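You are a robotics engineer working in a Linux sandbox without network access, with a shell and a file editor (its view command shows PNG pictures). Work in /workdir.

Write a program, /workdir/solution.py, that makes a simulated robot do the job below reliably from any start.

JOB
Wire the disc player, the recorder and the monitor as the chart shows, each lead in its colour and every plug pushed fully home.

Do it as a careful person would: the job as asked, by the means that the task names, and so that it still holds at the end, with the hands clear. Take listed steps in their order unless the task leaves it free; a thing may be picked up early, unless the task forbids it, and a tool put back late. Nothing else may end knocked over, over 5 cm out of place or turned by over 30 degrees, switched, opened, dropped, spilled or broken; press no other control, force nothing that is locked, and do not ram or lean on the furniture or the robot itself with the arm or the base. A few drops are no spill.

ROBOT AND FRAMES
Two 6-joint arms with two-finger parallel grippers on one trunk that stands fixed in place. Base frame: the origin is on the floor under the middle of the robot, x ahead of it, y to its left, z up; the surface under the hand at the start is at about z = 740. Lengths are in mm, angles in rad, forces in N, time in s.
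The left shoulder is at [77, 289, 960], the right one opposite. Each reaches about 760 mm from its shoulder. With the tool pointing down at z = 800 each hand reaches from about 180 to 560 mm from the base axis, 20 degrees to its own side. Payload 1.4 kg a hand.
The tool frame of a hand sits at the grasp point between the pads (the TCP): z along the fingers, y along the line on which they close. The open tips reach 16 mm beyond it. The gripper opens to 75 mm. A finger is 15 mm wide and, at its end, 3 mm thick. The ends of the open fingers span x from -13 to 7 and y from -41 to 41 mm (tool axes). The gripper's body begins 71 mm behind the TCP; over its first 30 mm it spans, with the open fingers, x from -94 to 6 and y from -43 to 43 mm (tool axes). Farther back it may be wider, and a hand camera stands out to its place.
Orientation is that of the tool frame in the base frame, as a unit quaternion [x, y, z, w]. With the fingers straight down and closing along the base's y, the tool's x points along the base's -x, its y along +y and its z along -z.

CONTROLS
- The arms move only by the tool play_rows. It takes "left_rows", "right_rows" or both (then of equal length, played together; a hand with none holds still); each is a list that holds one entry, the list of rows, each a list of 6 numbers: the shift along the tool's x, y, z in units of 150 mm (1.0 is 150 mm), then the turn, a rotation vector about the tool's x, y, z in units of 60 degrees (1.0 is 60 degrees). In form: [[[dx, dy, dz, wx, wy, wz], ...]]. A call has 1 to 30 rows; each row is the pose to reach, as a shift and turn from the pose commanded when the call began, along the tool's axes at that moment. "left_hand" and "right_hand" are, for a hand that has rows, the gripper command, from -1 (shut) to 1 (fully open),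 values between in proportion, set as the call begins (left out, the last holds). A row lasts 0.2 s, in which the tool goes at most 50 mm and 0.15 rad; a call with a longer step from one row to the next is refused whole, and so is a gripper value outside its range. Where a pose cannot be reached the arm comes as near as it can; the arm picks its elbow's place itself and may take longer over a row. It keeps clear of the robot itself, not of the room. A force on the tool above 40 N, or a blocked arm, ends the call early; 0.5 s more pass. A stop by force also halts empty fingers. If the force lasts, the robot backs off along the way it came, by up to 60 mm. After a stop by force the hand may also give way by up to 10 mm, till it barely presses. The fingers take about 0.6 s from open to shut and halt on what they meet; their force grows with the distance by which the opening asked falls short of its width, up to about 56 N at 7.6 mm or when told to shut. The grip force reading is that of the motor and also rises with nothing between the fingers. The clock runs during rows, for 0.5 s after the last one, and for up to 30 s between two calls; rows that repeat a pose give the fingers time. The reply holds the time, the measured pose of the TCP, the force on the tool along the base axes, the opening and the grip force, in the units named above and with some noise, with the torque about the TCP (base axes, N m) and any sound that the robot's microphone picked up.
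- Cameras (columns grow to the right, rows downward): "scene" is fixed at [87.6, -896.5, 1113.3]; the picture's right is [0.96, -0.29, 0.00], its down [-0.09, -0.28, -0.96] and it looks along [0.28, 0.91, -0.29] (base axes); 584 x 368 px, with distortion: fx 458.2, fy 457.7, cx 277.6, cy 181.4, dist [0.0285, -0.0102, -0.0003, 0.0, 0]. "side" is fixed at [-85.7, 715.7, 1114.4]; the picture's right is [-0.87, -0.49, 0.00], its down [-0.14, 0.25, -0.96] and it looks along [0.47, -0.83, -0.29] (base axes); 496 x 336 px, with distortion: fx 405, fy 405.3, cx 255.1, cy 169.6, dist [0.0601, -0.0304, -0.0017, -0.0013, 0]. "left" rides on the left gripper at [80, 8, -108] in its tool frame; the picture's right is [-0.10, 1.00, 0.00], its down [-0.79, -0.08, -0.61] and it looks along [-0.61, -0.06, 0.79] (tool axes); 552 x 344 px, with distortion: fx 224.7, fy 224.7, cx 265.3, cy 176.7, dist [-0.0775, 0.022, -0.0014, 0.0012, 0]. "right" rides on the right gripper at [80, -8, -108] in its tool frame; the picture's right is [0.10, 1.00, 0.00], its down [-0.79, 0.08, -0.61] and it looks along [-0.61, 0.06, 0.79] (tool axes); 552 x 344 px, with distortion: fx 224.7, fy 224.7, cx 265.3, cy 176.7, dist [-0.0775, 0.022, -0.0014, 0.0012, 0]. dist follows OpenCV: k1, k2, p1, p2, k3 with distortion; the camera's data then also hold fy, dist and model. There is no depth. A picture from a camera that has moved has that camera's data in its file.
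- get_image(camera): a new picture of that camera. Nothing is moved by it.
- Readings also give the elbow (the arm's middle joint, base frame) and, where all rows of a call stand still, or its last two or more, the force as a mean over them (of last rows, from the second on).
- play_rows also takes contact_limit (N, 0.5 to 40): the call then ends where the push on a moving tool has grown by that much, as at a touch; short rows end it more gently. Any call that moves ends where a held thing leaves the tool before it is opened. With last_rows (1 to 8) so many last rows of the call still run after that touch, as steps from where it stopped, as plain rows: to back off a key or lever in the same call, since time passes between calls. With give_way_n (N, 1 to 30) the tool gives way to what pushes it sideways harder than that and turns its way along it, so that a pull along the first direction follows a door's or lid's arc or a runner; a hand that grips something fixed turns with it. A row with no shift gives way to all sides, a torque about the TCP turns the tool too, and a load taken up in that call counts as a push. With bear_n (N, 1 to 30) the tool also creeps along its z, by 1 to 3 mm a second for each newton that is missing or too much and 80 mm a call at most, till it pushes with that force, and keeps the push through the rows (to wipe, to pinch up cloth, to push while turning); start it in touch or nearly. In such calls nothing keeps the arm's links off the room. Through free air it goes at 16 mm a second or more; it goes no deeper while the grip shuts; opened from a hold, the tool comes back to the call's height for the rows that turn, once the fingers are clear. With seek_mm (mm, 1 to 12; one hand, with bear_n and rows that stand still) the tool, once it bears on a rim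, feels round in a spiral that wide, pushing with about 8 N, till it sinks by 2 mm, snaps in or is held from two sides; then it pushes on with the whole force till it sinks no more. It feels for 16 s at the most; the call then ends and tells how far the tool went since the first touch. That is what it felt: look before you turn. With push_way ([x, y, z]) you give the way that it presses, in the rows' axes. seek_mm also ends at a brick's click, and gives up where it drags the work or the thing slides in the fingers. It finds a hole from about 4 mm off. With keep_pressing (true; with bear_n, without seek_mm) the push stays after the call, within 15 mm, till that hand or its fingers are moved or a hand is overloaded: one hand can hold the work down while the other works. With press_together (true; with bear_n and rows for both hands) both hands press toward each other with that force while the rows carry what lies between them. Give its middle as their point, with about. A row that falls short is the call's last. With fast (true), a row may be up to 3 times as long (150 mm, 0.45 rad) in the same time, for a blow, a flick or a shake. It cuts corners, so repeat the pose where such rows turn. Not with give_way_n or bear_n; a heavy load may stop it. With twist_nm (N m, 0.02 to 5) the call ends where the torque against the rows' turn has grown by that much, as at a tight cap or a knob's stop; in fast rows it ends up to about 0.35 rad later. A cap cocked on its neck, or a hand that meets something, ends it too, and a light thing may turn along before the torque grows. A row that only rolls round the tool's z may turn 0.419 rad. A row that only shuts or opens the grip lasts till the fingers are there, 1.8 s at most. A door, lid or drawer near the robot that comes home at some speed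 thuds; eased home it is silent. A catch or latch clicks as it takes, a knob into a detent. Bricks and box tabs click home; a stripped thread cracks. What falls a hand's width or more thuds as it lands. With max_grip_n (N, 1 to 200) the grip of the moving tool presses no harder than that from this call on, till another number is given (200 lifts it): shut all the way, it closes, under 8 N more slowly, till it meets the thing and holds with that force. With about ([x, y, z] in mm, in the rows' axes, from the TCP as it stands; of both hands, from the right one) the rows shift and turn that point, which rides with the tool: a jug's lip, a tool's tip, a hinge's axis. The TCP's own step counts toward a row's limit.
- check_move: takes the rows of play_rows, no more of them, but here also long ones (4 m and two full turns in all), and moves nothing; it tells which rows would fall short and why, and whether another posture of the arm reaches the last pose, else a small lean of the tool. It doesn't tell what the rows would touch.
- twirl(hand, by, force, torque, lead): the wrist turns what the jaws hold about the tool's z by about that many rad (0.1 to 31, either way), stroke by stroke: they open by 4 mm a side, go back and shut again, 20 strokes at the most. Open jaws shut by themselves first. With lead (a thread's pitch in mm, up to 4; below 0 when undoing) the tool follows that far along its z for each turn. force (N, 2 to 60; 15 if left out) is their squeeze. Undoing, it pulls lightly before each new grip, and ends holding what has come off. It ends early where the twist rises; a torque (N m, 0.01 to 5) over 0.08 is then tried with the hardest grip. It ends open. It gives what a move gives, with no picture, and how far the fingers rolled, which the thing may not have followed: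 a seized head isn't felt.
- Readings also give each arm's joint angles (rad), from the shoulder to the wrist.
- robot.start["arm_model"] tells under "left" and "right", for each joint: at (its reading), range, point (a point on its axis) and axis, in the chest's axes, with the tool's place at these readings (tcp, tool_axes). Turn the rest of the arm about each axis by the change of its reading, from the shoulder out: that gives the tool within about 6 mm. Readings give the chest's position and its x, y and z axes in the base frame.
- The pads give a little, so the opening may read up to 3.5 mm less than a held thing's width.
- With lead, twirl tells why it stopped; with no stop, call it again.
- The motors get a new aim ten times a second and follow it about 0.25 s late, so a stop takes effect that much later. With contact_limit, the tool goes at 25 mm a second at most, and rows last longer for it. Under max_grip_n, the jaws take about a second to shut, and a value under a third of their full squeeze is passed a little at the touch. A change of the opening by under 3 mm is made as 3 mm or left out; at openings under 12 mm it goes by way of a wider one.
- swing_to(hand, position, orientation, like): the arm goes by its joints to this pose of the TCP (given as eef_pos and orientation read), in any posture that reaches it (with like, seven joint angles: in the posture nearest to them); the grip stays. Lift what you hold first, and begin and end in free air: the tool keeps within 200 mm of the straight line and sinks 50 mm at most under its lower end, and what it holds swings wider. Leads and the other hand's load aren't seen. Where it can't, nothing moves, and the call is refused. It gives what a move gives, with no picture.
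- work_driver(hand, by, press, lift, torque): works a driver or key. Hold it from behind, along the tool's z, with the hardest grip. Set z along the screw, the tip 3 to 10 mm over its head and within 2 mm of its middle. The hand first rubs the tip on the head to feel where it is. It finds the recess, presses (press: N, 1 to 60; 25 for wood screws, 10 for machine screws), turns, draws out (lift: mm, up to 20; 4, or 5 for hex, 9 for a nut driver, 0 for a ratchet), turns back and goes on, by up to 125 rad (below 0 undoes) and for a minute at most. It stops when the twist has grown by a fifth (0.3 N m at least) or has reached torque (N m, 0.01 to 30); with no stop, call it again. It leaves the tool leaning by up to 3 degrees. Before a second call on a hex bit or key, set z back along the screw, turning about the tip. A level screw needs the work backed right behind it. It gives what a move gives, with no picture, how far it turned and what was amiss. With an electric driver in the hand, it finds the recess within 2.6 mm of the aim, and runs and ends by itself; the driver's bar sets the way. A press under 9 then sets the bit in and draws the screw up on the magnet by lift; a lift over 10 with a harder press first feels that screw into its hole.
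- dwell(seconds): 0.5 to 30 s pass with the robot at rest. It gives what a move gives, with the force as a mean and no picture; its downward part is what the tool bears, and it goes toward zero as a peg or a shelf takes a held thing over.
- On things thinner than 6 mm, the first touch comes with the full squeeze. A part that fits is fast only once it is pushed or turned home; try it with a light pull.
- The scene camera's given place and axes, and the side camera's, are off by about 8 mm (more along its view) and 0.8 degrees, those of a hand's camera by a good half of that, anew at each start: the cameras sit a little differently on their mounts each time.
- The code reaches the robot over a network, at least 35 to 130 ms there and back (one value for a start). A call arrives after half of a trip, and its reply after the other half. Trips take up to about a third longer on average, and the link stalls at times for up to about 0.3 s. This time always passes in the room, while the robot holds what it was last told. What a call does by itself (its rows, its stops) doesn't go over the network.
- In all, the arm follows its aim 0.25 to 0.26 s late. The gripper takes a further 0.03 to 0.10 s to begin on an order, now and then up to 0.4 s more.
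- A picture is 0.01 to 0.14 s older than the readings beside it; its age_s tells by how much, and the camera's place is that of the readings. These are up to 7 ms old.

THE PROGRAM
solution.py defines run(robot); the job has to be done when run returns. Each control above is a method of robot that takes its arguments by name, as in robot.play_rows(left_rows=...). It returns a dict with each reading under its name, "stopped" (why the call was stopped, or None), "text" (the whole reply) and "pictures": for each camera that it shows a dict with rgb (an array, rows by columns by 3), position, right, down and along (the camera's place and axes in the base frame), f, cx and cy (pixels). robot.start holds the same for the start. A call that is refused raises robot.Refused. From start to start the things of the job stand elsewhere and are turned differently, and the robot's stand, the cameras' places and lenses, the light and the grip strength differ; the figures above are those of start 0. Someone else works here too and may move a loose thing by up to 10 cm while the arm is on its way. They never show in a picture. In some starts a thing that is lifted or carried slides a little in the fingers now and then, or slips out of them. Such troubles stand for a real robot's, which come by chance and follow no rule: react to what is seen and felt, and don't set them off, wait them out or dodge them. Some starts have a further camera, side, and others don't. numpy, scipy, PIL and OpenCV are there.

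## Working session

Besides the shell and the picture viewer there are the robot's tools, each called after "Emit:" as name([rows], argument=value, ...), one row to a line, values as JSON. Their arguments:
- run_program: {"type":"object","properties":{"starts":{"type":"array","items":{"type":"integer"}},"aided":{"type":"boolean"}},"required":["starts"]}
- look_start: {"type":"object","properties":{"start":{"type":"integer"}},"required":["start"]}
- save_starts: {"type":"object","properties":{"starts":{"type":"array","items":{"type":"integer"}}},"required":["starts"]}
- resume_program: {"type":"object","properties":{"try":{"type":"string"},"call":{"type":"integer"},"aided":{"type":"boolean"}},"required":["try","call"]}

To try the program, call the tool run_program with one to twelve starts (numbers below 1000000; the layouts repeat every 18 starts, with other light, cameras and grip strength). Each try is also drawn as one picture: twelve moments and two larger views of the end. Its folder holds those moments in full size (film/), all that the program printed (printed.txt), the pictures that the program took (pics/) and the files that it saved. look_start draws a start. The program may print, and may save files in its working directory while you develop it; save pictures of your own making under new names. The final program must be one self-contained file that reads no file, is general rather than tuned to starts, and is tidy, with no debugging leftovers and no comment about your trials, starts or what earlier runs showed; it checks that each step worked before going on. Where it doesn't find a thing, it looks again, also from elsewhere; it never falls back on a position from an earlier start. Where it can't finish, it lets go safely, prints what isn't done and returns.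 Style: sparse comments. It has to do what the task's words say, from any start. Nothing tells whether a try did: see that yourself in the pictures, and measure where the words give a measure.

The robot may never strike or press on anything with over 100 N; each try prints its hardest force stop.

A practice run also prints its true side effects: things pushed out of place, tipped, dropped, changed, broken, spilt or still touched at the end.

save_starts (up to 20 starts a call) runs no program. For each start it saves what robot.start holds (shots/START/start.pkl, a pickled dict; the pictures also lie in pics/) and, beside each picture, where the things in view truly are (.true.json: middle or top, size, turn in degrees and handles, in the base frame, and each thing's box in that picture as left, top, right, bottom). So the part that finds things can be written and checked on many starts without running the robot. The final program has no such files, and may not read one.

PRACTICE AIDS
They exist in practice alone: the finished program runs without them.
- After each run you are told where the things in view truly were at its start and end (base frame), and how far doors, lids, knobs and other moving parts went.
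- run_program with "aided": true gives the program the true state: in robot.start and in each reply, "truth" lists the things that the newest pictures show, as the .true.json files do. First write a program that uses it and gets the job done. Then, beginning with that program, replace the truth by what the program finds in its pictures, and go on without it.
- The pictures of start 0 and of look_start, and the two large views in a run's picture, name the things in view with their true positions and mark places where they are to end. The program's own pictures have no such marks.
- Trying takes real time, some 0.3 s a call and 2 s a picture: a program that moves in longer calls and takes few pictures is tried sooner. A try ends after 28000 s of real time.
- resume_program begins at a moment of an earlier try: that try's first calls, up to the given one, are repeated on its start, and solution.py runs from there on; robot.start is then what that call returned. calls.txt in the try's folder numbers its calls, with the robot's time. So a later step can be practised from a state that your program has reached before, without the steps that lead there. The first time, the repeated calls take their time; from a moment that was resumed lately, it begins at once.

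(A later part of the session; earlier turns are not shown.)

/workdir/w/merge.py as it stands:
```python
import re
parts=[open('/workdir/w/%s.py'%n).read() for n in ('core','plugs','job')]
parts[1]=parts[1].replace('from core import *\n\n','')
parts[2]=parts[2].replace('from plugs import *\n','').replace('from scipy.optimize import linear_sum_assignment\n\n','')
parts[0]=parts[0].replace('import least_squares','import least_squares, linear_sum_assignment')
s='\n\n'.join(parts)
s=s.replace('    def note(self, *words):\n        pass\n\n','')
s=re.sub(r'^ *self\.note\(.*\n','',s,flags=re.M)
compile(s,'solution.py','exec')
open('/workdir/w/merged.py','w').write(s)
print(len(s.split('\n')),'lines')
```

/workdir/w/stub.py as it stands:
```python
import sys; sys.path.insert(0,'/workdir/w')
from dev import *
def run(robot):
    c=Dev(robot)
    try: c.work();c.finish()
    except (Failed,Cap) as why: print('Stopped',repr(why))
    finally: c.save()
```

```bash
cd /workdir && wc -l w/core.py w/plugs.py w/job.py w/dev.py w/stub.py w/merge.py && cat w/core.py
```

```text
  603 w/core.py
  313 w/plugs.py
  701 w/job.py
   76 w/dev.py
    7 w/stub.py
   11 w/merge.py
 1711 total
import itertools

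import cv2
import numpy as np
from scipy.optimize import least_squares
from scipy.spatial.transform import Rotation

UP = np.array([0., 0., 1.])
JOINTS = [0, 1, 3, 4, 5, 6]


# ---------------------------------------------------------------- geometry

def turn(w):
    return cv2.Rodrigues(np.asarray(w, float))[0]


def turn_of(R):
    return Rotation.from_matrix(R).as_rotvec()


def unit(v):
    return v / np.linalg.norm(v, axis=-1, keepdims=True)


def ahead(yaw):
    return np.array([np.cos(yaw), np.sin(yaw), 0.])


def tool_axes(yaw, pitch):
    """Fingers down, swung by pitch toward the heading yaw."""
    return turn([0, 0, yaw]) @ turn([0, -pitch, 0]) @ np.diag([-1., 1., -1.])


class View:
    """A picture with its lens, the camera's pose and the mask of what the fingers leave free."""

    def __init__(self, pic):
        self.rgb = pic['rgb'].astype(np.float32)
        self.f = np.array([pic['f'], pic.get('fy', pic['f'])])
        self.c = np.array([pic['cx'], pic['cy']])
        self.dist = np.array(pic.get('dist', np.zeros(5)), float)
        self.p = np.array(pic['position'], float)
        self.R = Rotation.from_matrix(np.array([pic['right'], pic['down'], pic['along']]).T).as_matrix()
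        self.free = np.ones(self.rgb.shape[:2], np.float32)

    def pixels(self, X, pose=None):
        p, R = pose or (self.p, self.R)
        X = (X - p) @ R
        depth = np.maximum(X[..., 2], .4 * np.hypot(X[..., 0], X[..., 1]) + 1e-6)
        x, y = X[..., 0] / depth, X[..., 1] / depth
        k1, k2, p1, p2, k3 = self.dist
        r2 = x * x + y * y
        d = 1 + r2 * (k1 + r2 * (k2 + r2 * k3))
        return np.stack([x * d + 2 * p1 * x * y + p2 * (r2 + 2 * x * x),
                         y * d + 2 * p2 * x * y + p1 * (r2 + 2 * y * y)], -1) * self.f + self.c

    def sample(self, X, image=None):
        at = self.pixels(X).astype(np.float32)
        return (cv2.remap(self.rgb if image is None else image, at, None, cv2.INTER_LINEAR),
                cv2.remap(self.free, at, None, cv2.INTER_LINEAR))


# ---------------------------------------------------------------- the front panels

INK = {'yellow': (205, 165, 35), 'white': (205, 205, 205), 'red': (185, 40, 35), 'black': (115, 130, 142)}
WORD_WIDTH = {'VIDEO': 24.5, 'AUDIO': 25.5, 'LEFT': 19.5, 'RIGHT': 24.5, 'ANT': 16.3, 'IN': 7.6, 'OUT': 16.5}
SOCKET_HEIGHT = 45.
DOTS = 2.


class Panel:
    """A drawing of a front panel: u runs right and v up from its first socket, in mm."""

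    def __init__(self, name, face, ink, span, title, vent, sockets):
        self.name, self.span, self.sockets = name, span, sockets
        self.corner = np.array([span[0] - 10, 50])
        s = 8
        image = np.empty((100 * s, (span[1] - span[0] + 20) * s, 3), np.float32)
        image[:] = face

        def at(u, v):
            return int((u - self.corner[0]) * s), int((self.corner[1] - v) * s)

        def write(text, u, v, width, height):
            m = np.zeros((160, 110 * len(text)), np.uint8)
            cv2.putText(m, text, (10, 120), cv2.FONT_HERSHEY_SIMPLEX, 4, 255, 17)
            x, y, w, h = cv2.boundingRect(m)
            m = cv2.resize(m[y:y + h, x:x + w], (int(width * s), int(height * s)), interpolation=cv2.INTER_AREA)
            x, y = at(u - width / 2, v + height / 2)
            part = image[y:y + m.shape[0], x:x + m.shape[1]]
            part += m[..., None] / 255 * (ink - part)

        self.marks = []
        for label, (u, colour) in sockets.items():
            hole = 3.1 if colour == 'black' else 2.1
            for r, shade in ((9, INK[colour]), (5, face), (hole + .8, (100, 102, 105)), (hole, (25, 25, 28))):
                cv2.circle(image, at(u, 0), int(r * s), shade, -1)
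            for word, v in zip(label.split(), (22.5, 13.9)):
                write(word, u, v, WORD_WIDTH[word], 5.6)
            self.marks += [(u, 0, 11, 10.5), (u, 18, 14, 8)]
        u, v, width = title
        write(name, u, v, width, 7.4)
        self.marks += [(u + k * width / 4, v, width / 4 + 2, 6) for k in (-1, 1)]
        if vent:
            for u in vent[0] + 6 * np.arange(12) - 33:
                cv2.rectangle(image, at(u - 1.2, vent[1] + 7), at(u + 1.2, vent[1] - 7), (30, 30, 30), -1)
            self.marks += [(vent[0] + k * 27, vent[1], 13, 9) for k in (-1, 1)]
        self.image = cv2.resize(image, None, fx=DOTS / s, fy=DOTS / s, interpolation=cv2.INTER_AREA)

    def cut(self, mark, blur):
        """The drawing around a mark, and the (u, v) of its first pixel."""
        u, v, a, b = mark
        x, y = int((u - a - self.corner[0]) * DOTS), int((self.corner[1] - v - b) * DOTS)
        part = self.image[y - 6:y + int(2 * b * DOTS) + 6, x - 6:x + int(2 * a * DOTS) + 6]
        part = cv2.GaussianBlur(part, (0, 0), blur[0] * DOTS, sigmaY=blur[1] * DOTS)[6:-6, 6:-6]
        return part, self.corner + np.array([x + .5, -y - .5]) / DOTS


PANELS = [
    Panel('DISC PLAYER', (130, 134, 140), (35, 35, 38), (-120, 114), (-79.6, -28.4, 74), (73.7, -28.7),
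          {'VIDEO OUT': (0, 'yellow'), 'LEFT OUT': (40, 'white'), 'RIGHT OUT': (80, 'red')}),
    Panel('RECORDER', (32, 38, 48), (190, 190, 190), (-33, 333), (4.4, -26.6, 55), None,
          {'VIDEO IN': (0, 'yellow'), 'LEFT IN': (40, 'white'), 'RIGHT IN': (80, 'red'), 'ANT IN': (145, 'black'),
           'VIDEO OUT': (210, 'yellow'), 'AUDIO OUT': (250, 'white'), 'ANT OUT': (295, 'black')}),
    Panel('MONITOR', (175, 165, 140), (40, 38, 35), (-24, 191), (5.7, -28.6, 48), (154, -28.7),
          {'ANT IN': (0, 'black'), 'VIDEO IN': (42, 'yellow'), 'AUDIO IN': (82, 'white'), 'VIDEO OUT': (140, 'yellow')}),
]


def on_panel(place, u, v):
    x, y, yaw, z = place
    u, v = np.broadcast_arrays(u, v)
    return np.stack([x + u * np.sin(yaw), y - u * np.cos(yaw), z + v], -1)


def likeness(image, free, pattern, least=.55):
    """Normalised colour correlation over the free pixels only."""
    def corr(a, b):
        return cv2.matchTemplate(np.ascontiguousarray(a), np.ascontiguousarray(b), cv2.TM_CCORR)

    one = np.ones(pattern.shape[:2], np.float32)
    n = np.maximum(corr(free, one), 1e-3)
    image, pattern = image - image.mean((0, 1)), pattern - pattern.mean((0, 1))
    seen = image * free[..., None]
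    both, a, b = corr(seen, pattern), corr((seen * image).sum(2), one), corr(free, (pattern ** 2).sum(2))
    for k in range(3):
        sa, sb = corr(seen[..., k], one), corr(free, pattern[..., k])
        both, a, b = both - sa * sb / n, a - sa * sa / n, b - sb * sb / n
    return np.where(n > least * one.size, both / np.sqrt(np.maximum(a, n) * np.maximum(b, n)), -1)


def match_marks(view, d, place, margin):
    """Rings and print of panel d, found near where place puts them: (d, u, v, pixel, score)."""
    found, m = [], int(margin * DOTS)
    for mark in PANELS[d].marks:
        u, v = mark[:2]
        px = view.pixels(on_panel(place, u + np.array([0, 1, 0]), v + np.array([0, 0, 1])))
        scale = np.linalg.norm(px[1:] - px[0], axis=1)
        if scale.min() < .3 or (px[0] < 0).any() or (px[0] > view.free.shape[::-1]).any():
            continue
        pattern, first = PANELS[d].cut(mark, .7 / scale)
        h, w = pattern.shape[:2]
        image, free = view.sample(on_panel(place, *np.meshgrid(first[0] + np.arange(-m, w + m) / DOTS,
                                                               first[1] - np.arange(-m, h + m) / DOTS)))
        if free.mean() < .2:
            continue
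        score = likeness(image, free, pattern)
        j, i = np.unravel_index(score.argmax(), score.shape)
        if not (0 < min(i, j) and max(i, j) < 2 * m) or score[j, i] < .7 or score[j - 1:j + 2, i - 1:i + 2].min() < 0:
            continue
        di, dj = ((a - c) / 2 / min(a - 2 * b + c, -1e-9) for a, b, c in (score[j, i - 1:i + 2], score[j - 1:j + 2, i]))
        pixel = view.pixels(on_panel(place, u + (i + di - m) / DOTS, v - (j + dj - m) / DOTS))
        found.append((d, u, v, pixel, score[j, i]))
    return found


def socket_candidates(view, d, z):
    """The best-looking spots for each socket of panel d anywhere in the picture: (score, u, point)."""
    U, V = np.meshgrid(np.arange(-450., 450), np.arange(90., -90, -1))
    best = {}
    for x in (465, 510, 560, 615):
        k = (x - view.p[0]) / (520 - view.p[0])
        place = (x, view.p[1], 0, view.p[2] + (z - view.p[2]) * k)
        image, free = view.sample(on_panel(place, U, V))
        for u, _ in PANELS[d].sockets.values():
            pattern = cv2.resize(PANELS[d].cut((u, 7.5, 14, 18.5), (1, 1.2))[0], None, fx=1 / DOTS, fy=1 / DOTS)
            score = cv2.matchTemplate(image, pattern, cv2.TM_CCOEFF_NORMED)
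            score *= cv2.erode(free, np.ones((15, 15)))[26:26 + score.shape[0], 14:14 + score.shape[1]]
            for _ in range(2):
                j, i = np.unravel_index(score.argmax(), score.shape)
                best.setdefault(u, []).append((score[j, i], u, on_panel(place, U[j, i] + 13.5, V[j, i] - 25.5)))
                score[max(j - 12, 0):j + 12, max(i - 12, 0):i + 12] = 0
    out = []
    for spots in best.values():
        kept = []
        for spot in sorted(spots, key=lambda s: -s[0]):
            if spot[0] > .55 and all(np.linalg.norm(view.pixels(spot[2]) - view.pixels(k[2])) > 6 for k in kept):
                kept.append(spot)
        out += kept[:2]
    return out


# ---------------------------------------------------------------- the fingers in the hand's picture

# Tool frame, y counted from the pad's face: the outer edge on the camera's side, and the pad's far edge.
FINGER_BACK = np.array([(9, 2.55, 8.8), (9, 6.7, -14.2), (9, 12.2, -27.2), (9, 18.5, -42.2), (9, 22.3, -52.2),
                        (9, 22.6, -59.2)])
FINGER_FRONT = np.array([(-9.5, 0, 7.8), (-17.7, 0, -2.2), (-29.7, .5, -17.2), (-43.4, 1.5, -32.2)])
FINGER_TIP = np.array([9, 1, 12.4])


def finger_points(points, side, width):
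    return (points + [0, width / 2, 0]) * [1, side, 1]


def fit_mount(views, mount):
    """The camera's true pose on the hand, from the outline of the fingers in (view, opening) pairs."""
    def pose(x):
        return mount[0] + x[:3], mount[1] @ turn(x[3:] / 100)

    outlines = []
    for view, width in views:
        spots = []
        for side in (-1, 1):
            for line, out in ((FINGER_BACK, side), (FINGER_FRONT, -side))[:1 + (width > 50)]:
                line = finger_points(line, side, width)
                spots += [(a + (b - a) * t, b - a, (0, out, 0)) for a, b in zip(line, line[1:])
                          for t in (.1, .3, .5, .7, .9)]
            spots += [(finger_points(FINGER_TIP, side, width), (0, 1, 0), (0, 0, 1))] * 4
        outlines.append((view, cv2.GaussianBlur(view.rgb, (0, 0), .7).max(2), *map(np.array, zip(*spots))))
    x = np.zeros(6)
    for reach in (20, 14, 9, 6, 4, 3, 2):
        edges = []
        for view, grey, X, along, out in outlines:
            p = view.pixels(X, pose(x))
            normal = unit(view.pixels(X + unit(along), pose(x)) - p)[:, ::-1] * [1, -1]
            normal *= np.sign(((view.pixels(X + out, pose(x)) - p) * normal).sum(1))[:, None]
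            s = np.arange(-reach - 1, reach + 1.01, .25)
            line = cv2.remap(grey, (p[:, None] + normal[:, None] * s[:, None]).astype(np.float32), None, cv2.INTER_LINEAR)
            rise, inside = line[:, 8:] - line[:, :-8], line[:, :-8]
            k = (rise / (inside + 5) / (1 + np.maximum(inside - 60, 0) / 10)).argmax(1)
            rise = rise * (abs(np.arange(rise.shape[1]) - k[:, None]) < 8)
            top = np.maximum(rise - .7 * rise.max(1, keepdims=True), 0) + 1e-9
            edges.append((view, X, normal, p + normal * (top @ s[4:-4] / top.sum(1))[:, None],
                          np.clip(rise.max(1) / 25, 0, 1)))

        def misfit(x):
            r = np.concatenate([((v.pixels(X, pose(x)) - e) * n).sum(1) * w for v, X, n, e, w in edges])
            c = .25 * reach
            return np.r_[np.sign(r) * c * np.sqrt(np.log1p((r / c) ** 2)) / .5, x / [4, 4, 4, .5, .5, .5]]

        fit = least_squares(misfit, x, method='lm', diff_step=None)
        x = fit.x
    weight = np.concatenate([e[4] for e in edges])
    return pose(x), np.average(abs(fit.fun[:-6]) < 1.2 * weight, weights=weight)


def finger_mask(view, mount, width):
    mask = np.zeros(view.free.shape, np.uint8)

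    def fill(points):
        cv2.fillConvexPoly(mask, cv2.convexHull(np.round(view.pixels(points, mount)).astype(np.int32)), 1)

    back = np.vstack([FINGER_TIP, FINGER_BACK, (9, 23, -72)])
    front = np.array([(0, 0, 12.4), (-9, 0, 8.8), (-27, 0, -14.2), (-39, 0, -27.2), (-52, 0, -42.2), (-65, 0, -52.2),
                      (-80, 0, -59.2), (-90, 0, -72)])
    for side in (-1, 1):
        for k in range(len(back) - 1):
            fill(finger_points(np.vstack([back[k:k + 2], back[k:k + 2] * [1, 0, 1], front[k:k + 2]]), side, width))
    fill(np.array([(x, y, z) for x in (9, -90) for y in (-50, 50) for z in (-62, -105)]))
    return 1 - cv2.dilate(mask, np.ones((3, 3))).astype(np.float32)


# ---------------------------------------------------------------- one arm

STIFFNESS = np.array([80., 80, 80, 10, 10, 10])  # N m a radian
BENDING = np.array([.0022, .0008, .0005, .005, .005, .005])  # radians a N m that the readings don't show
HAND = np.array([(x, y, z) for x in (-94, 6) for y in (-43, 43) for z in (-71, -101)]
                + [(x, y, -108) for x in (60, 100) for y in (-35, 35)] + [(9, -35, -45), (9, 35, -45)])
STAND = np.array([180, 440, 890])  # the corner of the robot's own stand


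class Arm:
    """Kinematics and joint-level control of one arm through the rows of play_rows."""

    def __init__(self, robot, side):
        self.robot, self.side, self.sign = robot, side, 1 if side == 'left' else -1
        start, model = robot.start, robot.start['arm_model'][side]
        chest, axes = np.array(start['chest position']), np.array(start['chest axes']).T
        self.zero, self.limits = np.array(model['at'])[JOINTS], np.array(model['range'])[JOINTS]
        self.points = np.array(model['point'])[JOINTS] @ axes.T + chest
        self.axes = unit(np.array(model['axis'])[JOINTS] @ axes.T)
        self.home = axes @ model['tcp'] + chest, Rotation.from_matrix(axes @ np.array(model['tool_axes']).T).as_matrix()
        self.q, self.play = self.zero.copy(), np.zeros(6)
        self.order = self.q.copy()
        self.lag = np.array([[[-1., -1, -1, -1, -1, -1], [1, 1, 1, 1, 1, 1]],
                             [[-1, -1.2, -1.6, -1, -.7, -1], [1, 1, 1, 1, 1, 1]]])  # fast and slow, each way
        self.mounts, self.mount, self.other = [], None, None
        self.snapped = False
        self.read(start)

    def chain(self, q):
        """The tool's pose, and each joint's point and axis."""
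        R, t, points, axes = np.eye(3), np.zeros(3), [], []
        for point, axis, angle in zip(self.points, self.axes, q - self.zero):
            points.append(R @ point + t)
            axes.append(R @ axis)
            R = R @ turn(axis * angle)
            t = points[-1] - R @ point
        return R @ self.home[0] + t, R @ self.home[1], np.array(points), np.array(axes)

    def jacobian(self, q, point=np.zeros(3)):
        p, R, points, axes = self.chain(q)
        return np.vstack([np.cross(axes, p + R @ point - points).T, axes.T])

    def solve(self, p, R, q, model=None):
        """The joint angles that come nearest to the pose, with the elbow kept bent."""
        low, high = np.minimum(self.limits[:, 0] + [0, 0, .35, 0, 0, 0], q), self.limits[:, 1]
        for _ in range(15):
            p1, R1 = (model or self.chain)(q)[:2]
            J = self.jacobian(q) * np.repeat([1, 200], 3)[:, None]
            error = np.r_[p - p1, 200 * turn_of(R @ R1.T)]
            step = np.linalg.solve(J.T @ J + np.eye(6), J.T @ error)
            J = J * np.where(step < 0, q > low, q < high)
            step = np.linalg.solve(J.T @ J + np.eye(6), J.T @ error)
            q = np.clip(q + step * min(1, .4 / (abs(step).max() + 1e-12)), low, high)
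            if abs(step).max() < 1e-4:
                break
        return q

    def weight(self, q):
        """The rough torque of gravity on each joint, N m."""
        p, R, points, axes = self.chain(q)
        masses = np.array([0, 1.4, 1., .45, .4, .75])
        centres = np.array([points[0], points[1:3].mean(0), points[2:4].mean(0), points[4], points[5],
                            p + R @ [-35, 0, -90]])
        return np.array([axes[j] @ np.cross(masses[j:] @ (centres[j:] - points[j]), -9.81e-3 * UP) for j in range(6)])

    def slack(self, q):
        """How far an order must lead each joint to overcome its friction."""
        return np.array([.007, .002, .002, .013, .013, .012]) + np.array([0, .0019, .0026, .004, 0, 0]) * abs(self.weight(q))

    def told_mount(self, view, p, R):
        """The camera's pose on the hand as the robot believes it to be."""
        self.mounts.append(np.r_[(view.p - p) @ R, turn_of(R.T @ view.R)])
        mount = np.median(self.mounts, 0)
        return mount[:3], turn(mount[3:])

    def read(self, reply):
        self.width = reply[self.side + '_width']
        self.arrive(np.array(reply[self.side + '_joint angles'])[JOINTS])

    def arrive(self, q):
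        self.play = np.clip(self.play + (q - self.q) / .0035, -1, 1)
        self.q = q

    def send(self, orders, opening=None):
        """Play joint orders as rows; steps that are too long are split."""
        path = [self.order]
        for q in np.clip(orders, *(self.limits + [.01, -.01]).T):
            (p0, R0), (p1, R1) = self.chain(path[-1])[:2], self.chain(q)[:2]
            n = int(max(np.linalg.norm(p1 - p0) / 44, np.linalg.norm(turn_of(R0.T @ R1)) / .13)) + 1
            path += list(np.linspace(path[-1], q, n + 1)[1:])
        options = {} if opening is None else {self.side + '_hand': float(np.clip(opening / 37.55 - 1, -1, 1))}
        for k in range(1, len(path), 30):
            p0, R0 = self.chain(self.order)[:2]
            rows = [np.r_[(p - p0) @ R0 / 150, turn_of(R0.T @ R) * 3 / np.pi].tolist()
                    for p, R, _, _ in map(self.chain, path[k:k + 30])]
            reply = self.robot.play_rows(**{self.side + '_rows': [rows]}, **options)
            self.read(reply)
            self.snapped |= 'snap' in reply['text']
            self.order = path[k:k + 30][-1]
            if reply['stopped']:
                self.other.read(reply)
                self.order, self.other.order = self.q, self.other.q
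                return False
            if 'out of reach' in reply['text']:
                self.read(self.robot.play_rows(**{self.side + '_rows': [[[0] * 6] * 3]}))
                self.order = self.q + self.lead(self.q, self.play)
                return False
        return True

    def strain(self):
        """How far the tool trails its order."""
        return np.linalg.norm(self.chain(self.order)[0] - self.chain(self.q)[0])

    def lead(self, q, way, slow=1):
        return np.where(way > 0, self.lag[slow, 1], self.lag[slow, 0]) * self.slack(q)

    def follow(self, path, slow, opening=None, rest=1, learn=True):
        """Go through joint positions, leading each joint by its friction, which is learnt in free air."""
        lead, way, last, orders = self.order - self.q, np.zeros(6), self.q, []
        for q in path:
            moves = abs(q - last) > 6e-4
            way[moves] = np.sign(q - last)[moves]
            last = np.where(moves, q, last)
            orders.append(q + np.where(way == 0, lead, self.lead(q, way, slow)))
        done = self.send(orders + orders[-1:] * rest, opening)
        if done and learn:
            felt = (self.order - self.q) / self.slack(self.q)
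            for k, s in enumerate((-1, 1)):
                self.lag[slow, k] += .6 * (way == s) * (s * np.clip(s * felt, -.5, 2.8) - self.lag[slow, k])
        return done

    def creep(self, path):
        """Short steps in which each joint keeps its present lead, unless it turns round."""
        way = path[-1] - self.q
        lead = np.where(way * self.play > 0, self.order - self.q, self.lead(self.q, way))
        self.send([np.where(abs(way) > 5e-4, q + lead, self.order) for q in path + path[-1:]])

    def reaches(self, p, R, model):
        """The margin, in rad, by which the arm can take this pose."""
        heading = np.arctan2(*(p - self.points[0])[1::-1]) * self.axes[0, 2]
        q = self.solve(p, R, self.solve(p, R, np.array([heading, .6, 1.2, .4, 1.57, 0])), model)
        told, axes = self.chain(q)[:2]
        if np.linalg.norm(model(q)[0] - p) > 1 or (abs(told + HAND @ axes.T) < STAND).all(1).any():
            return -1.
        return min((q - self.limits[:, 0] - [0, 0, .45, 0, 0, 0]).min(), (self.limits[:, 1] - q).min())


# ---------------------------------------------------------------- where things truly are

class World:
    """A Kalman filter over the panels' places and the errors of both arms, fed by the hand cameras."""

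    # offsets, play, sag, base tilt, mount, and what remains of the camera's pose
    ARM_SPREAD = np.r_[.025, .02, .025, .05, .05, .05, [.003] * 6, .001, .001, .002, .01, .01, .003, .012, .012,
                       [2.5] * 3, [.007] * 3, [.7] * 3, [.004] * 3]

    def __init__(self):
        self.x = np.r_[520, 280, 0, 520, 150, 0, 520, -230, 0, 740 + SOCKET_HEIGHT, np.zeros(64)]
        self.P = np.diag(np.r_[[60, 300, .2] * 3, 1.5, self.ARM_SPREAD, self.ARM_SPREAD] ** 2)
        self.known = [False] * 3
        self.seen_at = {}

    @property
    def table(self):
        return self.x[9] - SOCKET_HEIGHT

    def place(self, d, x=None):
        x = self.x if x is None else x
        return (*x[3 * d:3 * d + 3], x[9])

    def socket(self, d, label):
        return on_panel(self.place(d), PANELS[d].sockets[label][0], 0.), ahead(self.place(d)[2])

    def clearance(self, X):
        """How far points lie in front of the row of devices."""
        corners = np.array([on_panel(self.place(d), u, 0.) for d in range(3) for u in PANELS[d].span])
        corners = corners[np.argsort(corners[:, 1])]
        beyond = np.maximum(np.maximum(corners[0, 1] - X[..., 1], X[..., 1] - corners[-1, 1]), 0)
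        return np.interp(X[..., 1], corners[:, 1], corners[:, 0]) - X[..., 0] + beyond

    @staticmethod
    def part(arm):
        return slice(10, 42) if arm.side == 'left' else slice(42, 74)

    def calibrated(self, arm):
        return self.P.diagonal()[self.part(arm)][:6].max() < .03 ** 2

    def camera(self, arm, q, x=None, slopes=False):
        e = (self.x if x is None else x)[self.part(arm)]
        weight = arm.weight(q)
        p, R, points, axes = arm.chain(q + e[:6] + e[6:12] * arm.play + e[12:18] * weight)
        tilt, rest, base = turn([*e[18:20], 0]), turn(e[29:32]), arm.points[0]
        tcp = base + tilt @ (p - base) + e[26:29]
        R = rest @ tilt @ R
        p, Rc = tcp + R @ (arm.mount[0] + e[20:23]), R @ arm.mount[1] @ turn(e[23:26])
        if not slopes:
            return p, Rc

        def about(axes, point):
            return np.vstack([np.cross(axes, p - point).T, axes.T])

        joints, zero = about(axes, points), np.zeros((3, 3))
        return (p, Rc), np.hstack([joints, joints * arm.play, joints * weight, about(np.eye(3)[:2], base),
                                   np.vstack([R, zero]), np.vstack([zero, Rc]), np.vstack([np.eye(3), zero]),
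                                   about(np.eye(3), tcp)])

    def tool(self, arm, q=None):
        p, R = self.camera(arm, arm.q if q is None else q)
        R = R @ arm.mount[1].T
        return p - R @ arm.mount[0], R

    def age(self, arm, doubt=1.):
        """Forget the remainder of the last picture as the arm moves on."""
        moved = abs(arm.q - self.seen_at.get(arm.side, arm.q + 1)).max()
        self.seen_at[arm.side] = arm.q
        keep = .85 * np.exp(-moved / .15)
        k = np.arange(74)[self.part(arm)][26:]
        self.x[k] *= keep
        self.P[k] *= keep
        self.P[:, k] *= keep
        self.P[k, k] += (1 - keep ** 2) * (doubt * self.ARM_SPREAD[26:]) ** 2
        self.P[range(9), range(9)] += np.tile([.1, .1, .0004], 3) ** 2

    def update(self, arm, view, marks, guess=None, noise=.3):
        """The state and covariance that the marks lead to, and which marks agree with it."""
        x = self.x.copy() if guess is None else guess
        d, u, v, seen, score = map(np.array, zip(*marks))
        rows = np.arange(len(d))
        for soft in (30, 10, 4, 2, 1.2, 1):
            pose, slopes = self.camera(arm, arm.q, x, True)
            yaw = x[3 * d + 2]
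            X = on_panel((x[3 * d], x[3 * d + 1], yaw, x[9]), u, v)
            px = view.pixels(X, pose)
            G = np.stack([view.pixels(X + e * .01, pose) - px for e in np.eye(3)], -1) * 100
            H = np.zeros((len(d), 2, 74))
            H[rows, :, 3 * d], H[rows, :, 3 * d + 1], H[:, :, 9] = G[..., 0], G[..., 1], G[..., 2]
            H[rows, :, 3 * d + 2] = G[..., 0] * (u * np.cos(yaw))[:, None] + G[..., 1] * (u * np.sin(yaw))[:, None]
            H[:, :, self.part(arm)] = np.concatenate([-G, np.cross(G, (X - pose[0])[:, None])], -1) @ slopes
            miss = np.linalg.norm(seen - px, axis=1)
            spread = noise * np.where(v == 0, 1, 1.4) * (1 + 5 * np.maximum(.9 - score, 0))
            H = H.reshape(-1, 74)
            S = H @ self.P @ H.T + np.diag(np.repeat(spread ** 2 * (1 + (miss / soft) ** 2) ** 2, 2))
            gain = np.linalg.solve(S, H @ self.P).T
            x = self.x + gain @ ((seen - px).ravel() + H @ (x - self.x))
        P = self.P - gain @ H @ self.P
        return x, (P + P.T) / 2, miss < 1.3

    def track(self, arm, view, panels, x=None, margins=(6,)):
        """Match the panels' marks and fit the state to them, without adopting it."""
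        x, P, marks = self.x if x is None else x, self.P, []
        for margin in margins:
            view.p, view.R = self.camera(arm, arm.q, x)
            marks = [m for d in panels for m in match_marks(view, d, self.place(d, x), margin)]
            if len(marks) < 2:
                return self.x, self.P, []
            x, P, good = self.update(arm, view, marks, x.copy())
            marks = list(itertools.compress(marks, good))
        return x, P, marks

    def search(self, arm, view, d):
        """Look for panel d anywhere in the picture."""
        view.p, view.R = self.camera(arm, arm.q)
        pairs = []
        for a, b in itertools.combinations(socket_candidates(view, d, self.x[9]), 2):
            gap = (a[2] - view.p) / (a[2] - view.p)[0] - (b[2] - view.p) / (b[2] - view.p)[0]
            if a[1] != b[1] and abs(gap[2]) < .35 * abs(gap[1]) and 400 < view.p[0] + (b[1] - a[1]) / gap[1] < 700:
                pairs.append((a[0] + b[0], (b[1] - a[1]) / gap[1],
                              [(d, s[1], 0, view.pixels(s[2]), 1) for s in (a, b)], a))
        best = None
        for _, depth, marks, a in sorted(pairs, key=lambda p: -p[0])[:6]:
            x = self.x.copy()
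            spot = view.p + (a[2] - view.p) / (a[2] - view.p)[0] * depth
            x[3 * d:3 * d + 3] = spot[0], spot[1] + a[1], 0
            eye = view.p, view.R
            x = self.update(arm, view, marks, x, 1.)[0]
            x, P, marks = self.track(arm, view, [d], x, (10, 6, 3))
            view.p, view.R = eye
            worth = sum(m[4] > .8 for m in marks)
            if worth >= 6 and (best is None or worth > best[0]):
                best = worth, x, P
        if best:
            _, self.x, self.P = best
            self.known[d] = True
        return bool(best)

    def loosen(self, d, by):
        """Allow for device d having slid."""
        k = np.arange(3 * d, 3 * d + 3)
        self.P[k, k] += (by * np.array([1, .5, .003])) ** 2

    def missing(self, view, d):
        """Whether panel d should show in the picture, but does not."""
        X = on_panel(self.place(d), *np.array(PANELS[d].marks)[:, :2].T)
        due = (view.sample(X[None])[1][0] > .5) & (np.linalg.norm(X - view.p, axis=1) < 430)
        return due.sum() >= max(5 * sum(mark[0] == d for mark in view.marks), 6)

    def recover(self, arm, view, d):
        """Find panel d again after it has slid."""
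        before, best = self.P.copy(), (None, None, [])
        self.loosen(d, 35)
        for shift in ((0, 0), (-30, 0), (30, 0), (0, 20), (0, -20), (-60, 0), (60, 0)):
            x = self.x.copy()
            x[3 * d:3 * d + 2] += shift
            best = max(best, self.track(arm, view, [d], x, (22, 8, 3)), key=lambda fit: sum(m[4] > .8 for m in fit[2]))
        found = sum(mark[4] > .8 for mark in best[2]) >= 5
        if found:
            self.x, self.P, view.marks = best
        elif not self.search(arm, view, d):
            self.P = before
        view.p, view.R = self.camera(arm, arm.q)
        return self.P is not before

    def observe(self, arm, view, doubt=1., search=False):
        """Take in a hand picture; afterwards the view has its true pose and the marks that were seen."""
        self.age(arm, doubt)
        view.marks = []
        panels = [d for d in range(3) if self.known[d]]
        if search and not self.calibrated(arm):
            for d in (1, 0, 2):
                self.search(arm, view, d)
        else:
            x, P, marks = self.track(arm, view, panels, margins=(12, 4) if search or doubt > 1 else (5,))
            if len(marks) >= 2:
                self.x, self.P = x, P
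            for d in range(3):
                if search and not self.known[d]:
                    self.search(arm, view, d)
            view.marks = marks
        view.p, view.R = self.camera(arm, arm.q)
```

```bash
cd /workdir && cat w/plugs.py
```

```text
from core import *

# ---------------------------------------------------------------- the plugs

RADIUS, HALF_BODY = 6.5, 13.
TIP = {'yellow': 31., 'white': 31., 'red': 31., 'black': 27.}
TIP_SHOWS = {'yellow': -.5, 'white': -.5, 'red': -.5, 'black': 1.5}  # where its edge appears in a hand's picture
COLOURS = ('yellow', 'white', 'red', 'black')


class Plug:
    def __init__(self, colour, centre, yaw=0., worth=0., view=None):
        self.colour, self.centre, self.yaw, self.worth = colour, centre, (yaw + np.pi) % (2 * np.pi) - np.pi, worth
        self.view, self.cable = view, []

    def become(self, other):
        self.centre, self.yaw, self.view = other.centre, other.yaw, other.view
        self.cable = trace(self)

    def points(self, along, left=0., up=0.):
        return (self.centre + np.multiply.outer(along, ahead(self.yaw))
                + np.multiply.outer(left, ahead(self.yaw + np.pi / 2)) + np.multiply.outer(up, UP))


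def strength(rgb, colour):
    """A channel in which a plug of this colour stands out."""
    r, g, b = np.moveaxis(rgb, -1, 0)
    return {'yellow': (r + g) / 2 - b, 'red': r - (g + b) / 2, 'white': np.minimum(r, b), 'black': -np.maximum(r, b)}[colour]


def rays(view):
    h, w = view.free.shape
    px = np.stack(np.meshgrid(np.arange(w), np.arange(h)), -1).reshape(-1, 1, 2).astype(np.float32)
    K = np.array([[view.f[0], 0, view.c[0]], [0, view.f[1], view.c[1]], [0, 0, 1]])
    xy = cv2.undistortPoints(px, K, view.dist).reshape(h, w, 2)
    return np.dstack([xy, np.ones((h, w))]) @ view.R.T


def colour_maps(view):
    """How much each pixel looks like each colour of lead, judged against the blue of the table."""
    log = np.log(cv2.GaussianBlur(view.rgb, (0, 0), .7) + 8)
    warm = log[..., 0] - log[..., 2]
    below = (rays(view)[..., 2] < -.3) & (view.free > 0)
    if below.sum() < 500:
        below = view.free > 0
    blue = below & (warm < np.percentile(warm[below], 15) + .12)
    weight = cv2.blur(blue.astype(np.float32), (91, 91))[..., None]
    table = (cv2.blur(log * blue[..., None], (91, 91)) + .02 * np.median(log[blue], 0)) / (weight + .02)
    r, g, b = np.moveaxis(log - table, -1, 0)

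    def above(x, level, soft):
        return np.clip((x - level) / soft + .5, 0, 1).astype(np.float32)

    return {'yellow': above(g - b, .65, .4) * above(g, -.8, .3) * above(g - r, -.75, .2),
            'red': above(r - g, .62, .4),
            'white': above(r - b, .3, .15) * above(b, -.45, .2) * above(r, .12, .25) * above(b - g, -.5, .2),
            'black': above(r - b, .1, .2) * above(-b, .68, .3) * above(-r, .2, .2),
            'table': above(b - r, -.3, .15) * above(b, -.9, .3) * above(-r, -.45, .2)}


def plug_outline(eye, centre, axis):
    """Points on the outline of a plug's body and sleeve, and the outward direction at each."""
    sight = unit(centre - eye)
    n = unit(np.cross(axis, sight))
    m = np.cross(n, axis)
    m *= -np.sign((m @ sight) * (axis @ sight) + 1e-9)
    spots = []
    for side in (n, -n):
        spots += [(axis * s + side * RADIUS, side) for s in (-10, -6, -2, 2, 6, 10)]
        for angle in (.15, .45, .75):
            out = m * np.cos(angle) + side * np.sin(angle)
            spots.append((axis * HALF_BODY + out * RADIUS, out + axis * .5))
        for angle in (.9, 1.1):
            out = -m * np.cos(angle) + side * np.sin(angle)
            spots.append((-axis * HALF_BODY + out * RADIUS, out - axis * .5))
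        spots += [(axis * s + side * (3 + (s + 25) * .11), side) for s in (-24, -22)]
    X, out = map(np.array, zip(*spots))
    return centre + X, out


def fit_plug(view, colour, centre, yaw):
    """Fit a lying plug to its outline. Gives its centre, its heading and the share of the outline that fits."""
    def outline(x):
        return plug_outline(view.p, centre + [x[0], x[1], 0], ahead(yaw + x[2]))

    channel = cv2.GaussianBlur(strength(view.rgb, colour), (0, 0), .6)
    x, spread = np.zeros(3), np.array([5, 5, .2])
    for reach in (3., 2., 1.2):
        X, out = outline(x)
        p = view.pixels(X)
        normal = unit(view.pixels(X + out) - p)
        scale = view.f[0] / ((centre - view.p) @ view.R[:, 2])
        s = np.arange(-1, 1.01, .04) * (max(reach * scale, 1.5) + 1)
        at = (p[:, None] + normal[:, None] * s[:, None]).astype(np.float32)
        line = cv2.remap(channel, at, None, cv2.INTER_LINEAR)
        k = max(int(round(1 / (s[1] - s[0]))), 1)
        drop = line[:, :-2 * k] - line[:, 2 * k:]
        best = drop.argmax(1)
        top = np.maximum(drop - .7 * drop.max(1, keepdims=True), 0) * (abs(np.arange(drop.shape[1]) - best[:, None]) <= 2 * k) + 1e-9
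        edge = p + normal * (top @ s[k:-k] / top.sum(1))[:, None]
        seen = cv2.remap(view.free, at[:, 25:26], None, cv2.INTER_LINEAR)[:, 0] > .5
        weight = np.clip(drop.max(1) / max(.6 * np.median(drop.max(1)), 8), 0, 1) * seen

        def misfit(x):
            r = ((view.pixels(outline(x)[0]) - edge) * normal).sum(1) * weight
            c = max(.3 * reach * scale, .5)
            return np.r_[np.sign(r) * c * np.sqrt(np.log1p((r / c) ** 2)) / .4, x / spread]

        fit = least_squares(misfit, x + 1e-3, method='lm', x_scale=spread, max_nfev=60)
        x = fit.x
    r = abs(fit.fun[:len(weight)]) * .4
    good = (weight > .5) & (r < weight * max(.7 * scale, .6))
    return centre + [x[0], x[1], 0], yaw + x[2], good.sum() / max(seen.sum(), .7 * len(seen))


def tail(view, colour, centre, yaw):
    """From 0 to 1: how unbroken the body's colour runs on behind a plug."""
    X = Plug(colour, centre, yaw).points(np.arange(6., -31, -1)[None], np.array([-1.5, 0, 1.5, -11, 11])[:, None])
    level, free = view.sample(X, strength(view.rgb, colour))
    ground = np.percentile(level[3:], 30)
    own = np.clip((level[:3].max(0) - ground) / max(np.median(level[:3, :13]) - ground, 5), 0, 1)
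    own = np.where(free[1] > .5, own, .7)[20:]
    return (own.min() + own.mean()) / 2


def lying_plugs(view, world, colours, near=None, reach=450., heading=None):
    """The plugs on the table, within reach of a point and roughly of one heading if these are given."""
    maps, z, found = view.maps, world.table + RADIUS, []
    c = view.p if near is None else near
    X = np.stack(np.broadcast_arrays(*np.meshgrid(c[0] + np.arange(-reach, reach, 1.5),
                                                  c[1] + np.arange(-reach, reach, 1.5)), z), -1)
    room = (world.clearance(X) > 6) & (np.linalg.norm(X - view.p, axis=-1) < 2.4 * (view.p[2] - z))
    inner = np.array([(s, t) for s in (-11, -5, 0, 5, 10) for t in (-4, 0, 4)] + [(s, 0) for s in range(-30, -15, 2)])
    outer = np.array([(s, t) for s in (-8, 0, 8) for t in (-10, 10)] + [(-30, -7), (-30, 7), (22, 0), (25, 0), (28, 0), (33, 0)])
    ring = np.array([ahead(a) * r for a in np.arange(0, 6.2, .3) for r in (22, 32)])
    flanks = np.array([[(s, side * t) for s in range(-20, 21, 5) for t in range(14, 40, 4)] for side in (-1, 1)])
    shifts = np.array([(s, t) for s in range(-15, 16, 3) for t in range(-8, 9, 2)])
    yaws = np.radians(np.arange(-180, 180, 7.5)) if heading is None else heading + np.radians(np.arange(-35, 36, 5))
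    A = np.array([[ahead(y), ahead(y + np.pi / 2)] for y in yaws])
    for colour in colours:
        seen = maps[colour] * view.free
        crossed = np.maximum(seen, .6 * view.free * np.max([maps[other] for other in COLOURS], 0))
        layer = view.sample(X, seen)[0] * room
        mass = cv2.GaussianBlur(layer, (0, 0), 3.5)
        peaks = np.argwhere((mass == cv2.dilate(mass, np.ones((5, 5)))) & (mass > .45) & (cv2.blur(layer, (31, 31)) < .55))
        tries = []
        for j, i in sorted(peaks, key=lambda k: -mass[tuple(k)])[:40]:
            table, free = view.sample(X[j, i] + ring[None], maps['table'])
            if (table * free).sum() < .4 * free.sum():
                continue
            centres = X[j, i] + shifts @ A
            inside, outside = (view.sample((centres[:, :, None] + (k @ A)[:, None]).reshape(-1, len(k), 3), m)[0].mean(1)
                               for k, m in ((inner, crossed), (outer, seen)))
            scores, centres = inside - outside, centres.reshape(-1, 3)
            while scores.max() > .55:
                k = scores.argmax()
                beside = centres[k] + flanks @ A[k // len(shifts)]
                table = view.sample(beside, np.maximum(maps['table'], 1 - view.free))[0]
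                if np.maximum(table, world.clearance(beside) < 6).mean(1).min() > .25:
                    tries.append((scores[k], centres[k], yaws[k // len(shifts)]))
                scores[np.linalg.norm(centres - centres[k], axis=1) < 10] = 0
        fits = []
        for score, centre, yaw in sorted(tries, key=lambda t: -t[0]):
            if any(np.linalg.norm(centre - plug.centre) < 8 for plug in fits):
                continue
            *fitted, quality = fit_plug(view, colour, centre, yaw)
            if quality > .5:
                centre, yaw = fitted
            if heading is None and tail(view, colour, centre, yaw + np.pi) > max(tail(view, colour, centre, yaw) + .05, .5):
                centre, yaw, quality = fit_plug(view, colour, centre, yaw + np.pi)
            steep = (view.p[2] - z) / np.linalg.norm(centre - view.p)
            fits.append(Plug(colour, centre, yaw, quality * score ** 3 * steep, view))
        kept = []
        for plug in sorted(fits, key=lambda p: -p.worth):
            if all(np.linalg.norm(plug.centre - k.points(np.arange(-15, 16, 5)), axis=1).min() > 9 for k in kept):
                kept.append(plug)
        found += kept
    return found


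def merged(plugs):
    """One entry for each plug from several pictures, the best seen first."""
    out = []
    for plug in sorted(plugs, key=lambda p: -p.worth):
        same = [p for p in out if p.colour == plug.colour and np.linalg.norm(p.centre - plug.centre) < 20
                and (p.view is not plug.view or min(p.worth, plug.worth) < .25)]
        if same:
            min(same, key=lambda p: np.linalg.norm(p.centre - plug.centre)).worth += plug.worth
        else:
            out.append(plug)
    return sorted(out, key=lambda p: -p.worth)


def pairings(plugs, count):
    """The ways to take so many pairs from the plugs."""
    if count == 0:
        yield []
    for i, j in itertools.combinations(range(len(plugs) * bool(count)), 2):
        for rest in pairings(plugs[i + 1:j] + plugs[j + 1:], count - 1):
            yield [[plugs[i], plugs[j]]] + rest


def unlike_ends(a, b):
    """How little two plugs look like the ends of one lead that lies in a U."""
    return (min(abs(np.linalg.norm(a.centre - b.centre) - 80) / 40, 3) + .5 * (1 - np.cos(a.yaw - b.yaw))
            + 4 / (1 + 5 * a.worth) + 4 / (1 + 5 * b.worth))


def fouling(plug, views, colours):
    """The area of other cables that all the near views show where the fingertips will grip."""
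    along, left = (k.reshape(1, -1) for k in np.meshgrid(np.arange(-11., 12), np.r_[-16:-7, 8:17]))
    X = plug.points(along, left, np.array([[-4.5], [0], [4]]))
    seen = [np.max([view.sample(X, view.maps[colour] * view.free)[0] * (abs(left) > 11 * (colour == plug.colour))
                    for colour in colours], 0) for view in views]
    return (np.min(seen, 0) > .5).sum(1).max()


def trace(plug):
    """The cable behind a lying plug, as places to grip 5 mm apart."""
    if plug.view is None:
        return []
    ridge = cv2.morphologyEx(strength(plug.view.rgb, plug.colour), cv2.MORPH_TOPHAT, np.ones((11, 11))) * plug.view.free
    level = max(plug.view.sample(plug.points(np.arange(-32., -23)[None], np.arange(-3., 4)[:, None]), ridge)[0].max(0).mean(), 10)
    ridge = np.clip((ridge / level - .2) / .55, 0, 1)
    spot, yaw, found = plug.points(-26.), plug.yaw, []
    bends = np.linspace(-.45, .45, 19)
    for _ in range(30):
        yaws = yaw + bends[:, None, None] + bends[::3, None] * np.arange(5) * .6
        arcs = spot - 5 * np.cumsum(np.stack([np.cos(yaws), np.sin(yaws), 0 * yaws], -1), -2)
        seen = plug.view.sample(arcs.reshape(-1, 5, 3) - UP * 4, ridge)[0].reshape(yaws.shape)
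        score = (seen @ [.3, .25, .2, .15, .1]).max(1) - .5 * bends ** 2
        if score.max() < .35:
            break
        yaw += bends[score.argmax()]
        spot = spot - 5 * ahead(yaw)
        found.append(Plug(plug.colour, spot, yaw))
    return found


def covered(plug, other):
    """For each place where the two ends of leads meet: how much more clearly the other one lies on top."""
    def path(end):
        return [Plug(end.colour, centre, end.yaw) for centre in end.points(np.arange(10, -27, -5))] + end.cable

    def gap(end, spots, k):
        X = np.hstack([spot.points(np.arange(2., -3, -1)[None], np.arange(-2, 2.1, .5)[:, None], -2.) for spot in spots])
        rgb = end.view.sample(X)[0][:, max(5 * k - 25, 0):5 * k + 30]
        own = np.median(rgb[3:6], (0, 1))
        return np.linalg.norm(np.log((rgb + 20) / (own + 20)), axis=-1).min(0)[max(rgb.shape[1] // 2 - 12, 0):][:25].max()

    if plug.view is None or other.view is None or plug.colour == other.colour:
        return []
    a, b, found = path(plug), path(other), []
    apart = np.linalg.norm(np.array([s.centre for s in a])[:, None] - [s.centre for s in b], axis=-1)
    while apart.min() < 6:
        i, j = np.unravel_index(apart.argmin(), apart.shape)
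        found.append((a[i].centre[:2].round(),round(gap(plug, a, i),2), round(gap(other, b, j),2)))
        apart[max(i - 4, 0):i + 5] = 99
    return found


def crowding(plug, points):
    """From 0 to 1: how surely one of the points lies where the fingertips would grip."""
    along, left = (abs((points - plug.centre) @ ahead(plug.yaw + a)) for a in (0, np.pi / 2))
    return np.clip((20 - np.maximum(along + 5, left).min(initial=99)) / 5, 0, 1)


def within(loop, point):
    """From 0 to 1: how surely the point lies within the loop."""
    return np.clip(.5 + cv2.pointPolygonTest(loop[:, :2].astype(np.float32), point[:2].tolist(), True) / 50, 0, 1)


def trail(plug, spot, shift):
    """Where a spot on the cable and its plug come to lie when the spot is drawn along the table."""
    first = rod = plug.centre - spot.centre
    for _ in range(10):
        rod = unit(rod - shift / 10) * np.linalg.norm(first)
    swing = np.arctan2(np.cross(first, rod)[2], first @ rod)
    return (Plug(plug.colour, spot.centre + shift, spot.yaw + swing),
            Plug(plug.colour, spot.centre + shift + rod, plug.yaw + swing))


def free_shifts(view, world, plug, obstacles):
    """Ways from the plug to where shut fingers come down clear of cables and these points, the best first."""
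    steps = np.arange(-60, 61, 2.)
    along, across = np.meshgrid(steps, steps)
    shifts = along[..., None] * ahead(plug.yaw) + across[..., None] * ahead(plug.yaw + np.pi / 2)
    busy = np.zeros(along.shape)
    for height in np.arange(8, 46, 3):
        X = plug.centre + shifts + UP * height
        behind = view.p + (X - view.p) * (view.p[2] - plug.centre[2]) / (view.p[2] - X[..., 2:])
        s, t = ((behind - plug.centre) @ ahead(plug.yaw + a) for a in (0, np.pi / 2))
        table, free = view.sample(X, view.maps['table'])
        own = (abs(t) < 10 + .2 * np.maximum(-s - 25, 0)) & (s < 37)
        busy = np.maximum(busy, (1 - table) * (free > .99) * ~own * (world.clearance(behind) > 8))
    busy = busy > .65
    for point in obstacles:
        busy |= np.linalg.norm((plug.centre + shifts - point)[..., :2], axis=-1) < 5
    gap = 2 * np.minimum(cv2.distanceTransform(np.uint8(~busy), cv2.DIST_L2, 3), 50)
    cost = (np.hypot(along, across) + .3 * along + 12 * np.maximum(12 - gap, 0)
            + 5 * np.maximum(min(world.clearance(plug.centre), 40) - world.clearance(plug.centre + shifts), 0))
    return shifts.reshape(-1, 3)[cost.ravel().argsort()]


def tip_error(view, mount, tip, axis):
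    """How far the tip of a held plug lies from where it is believed, across the line of sight; None if unclear."""
    sight = unit(tip - mount[0])
    up = unit(axis - sight * (axis @ sight))
    s = np.arange(-14, 12, .25)
    X = tip + s[:, None, None] * up + np.linspace(-3, 3, 7)[:, None] * np.cross(up, sight)
    table = cv2.remap(view.maps['table'], view.pixels(X, mount).astype(np.float32), None, cv2.INTER_LINEAR).mean(1)
    edges = np.array([table[k:k + 10].mean() - table[k - 16:k].mean() for k in range(16, len(s) - 10)])
    return (s[edges.argmax() + 16], up) if edges.max() > .55 else None
```

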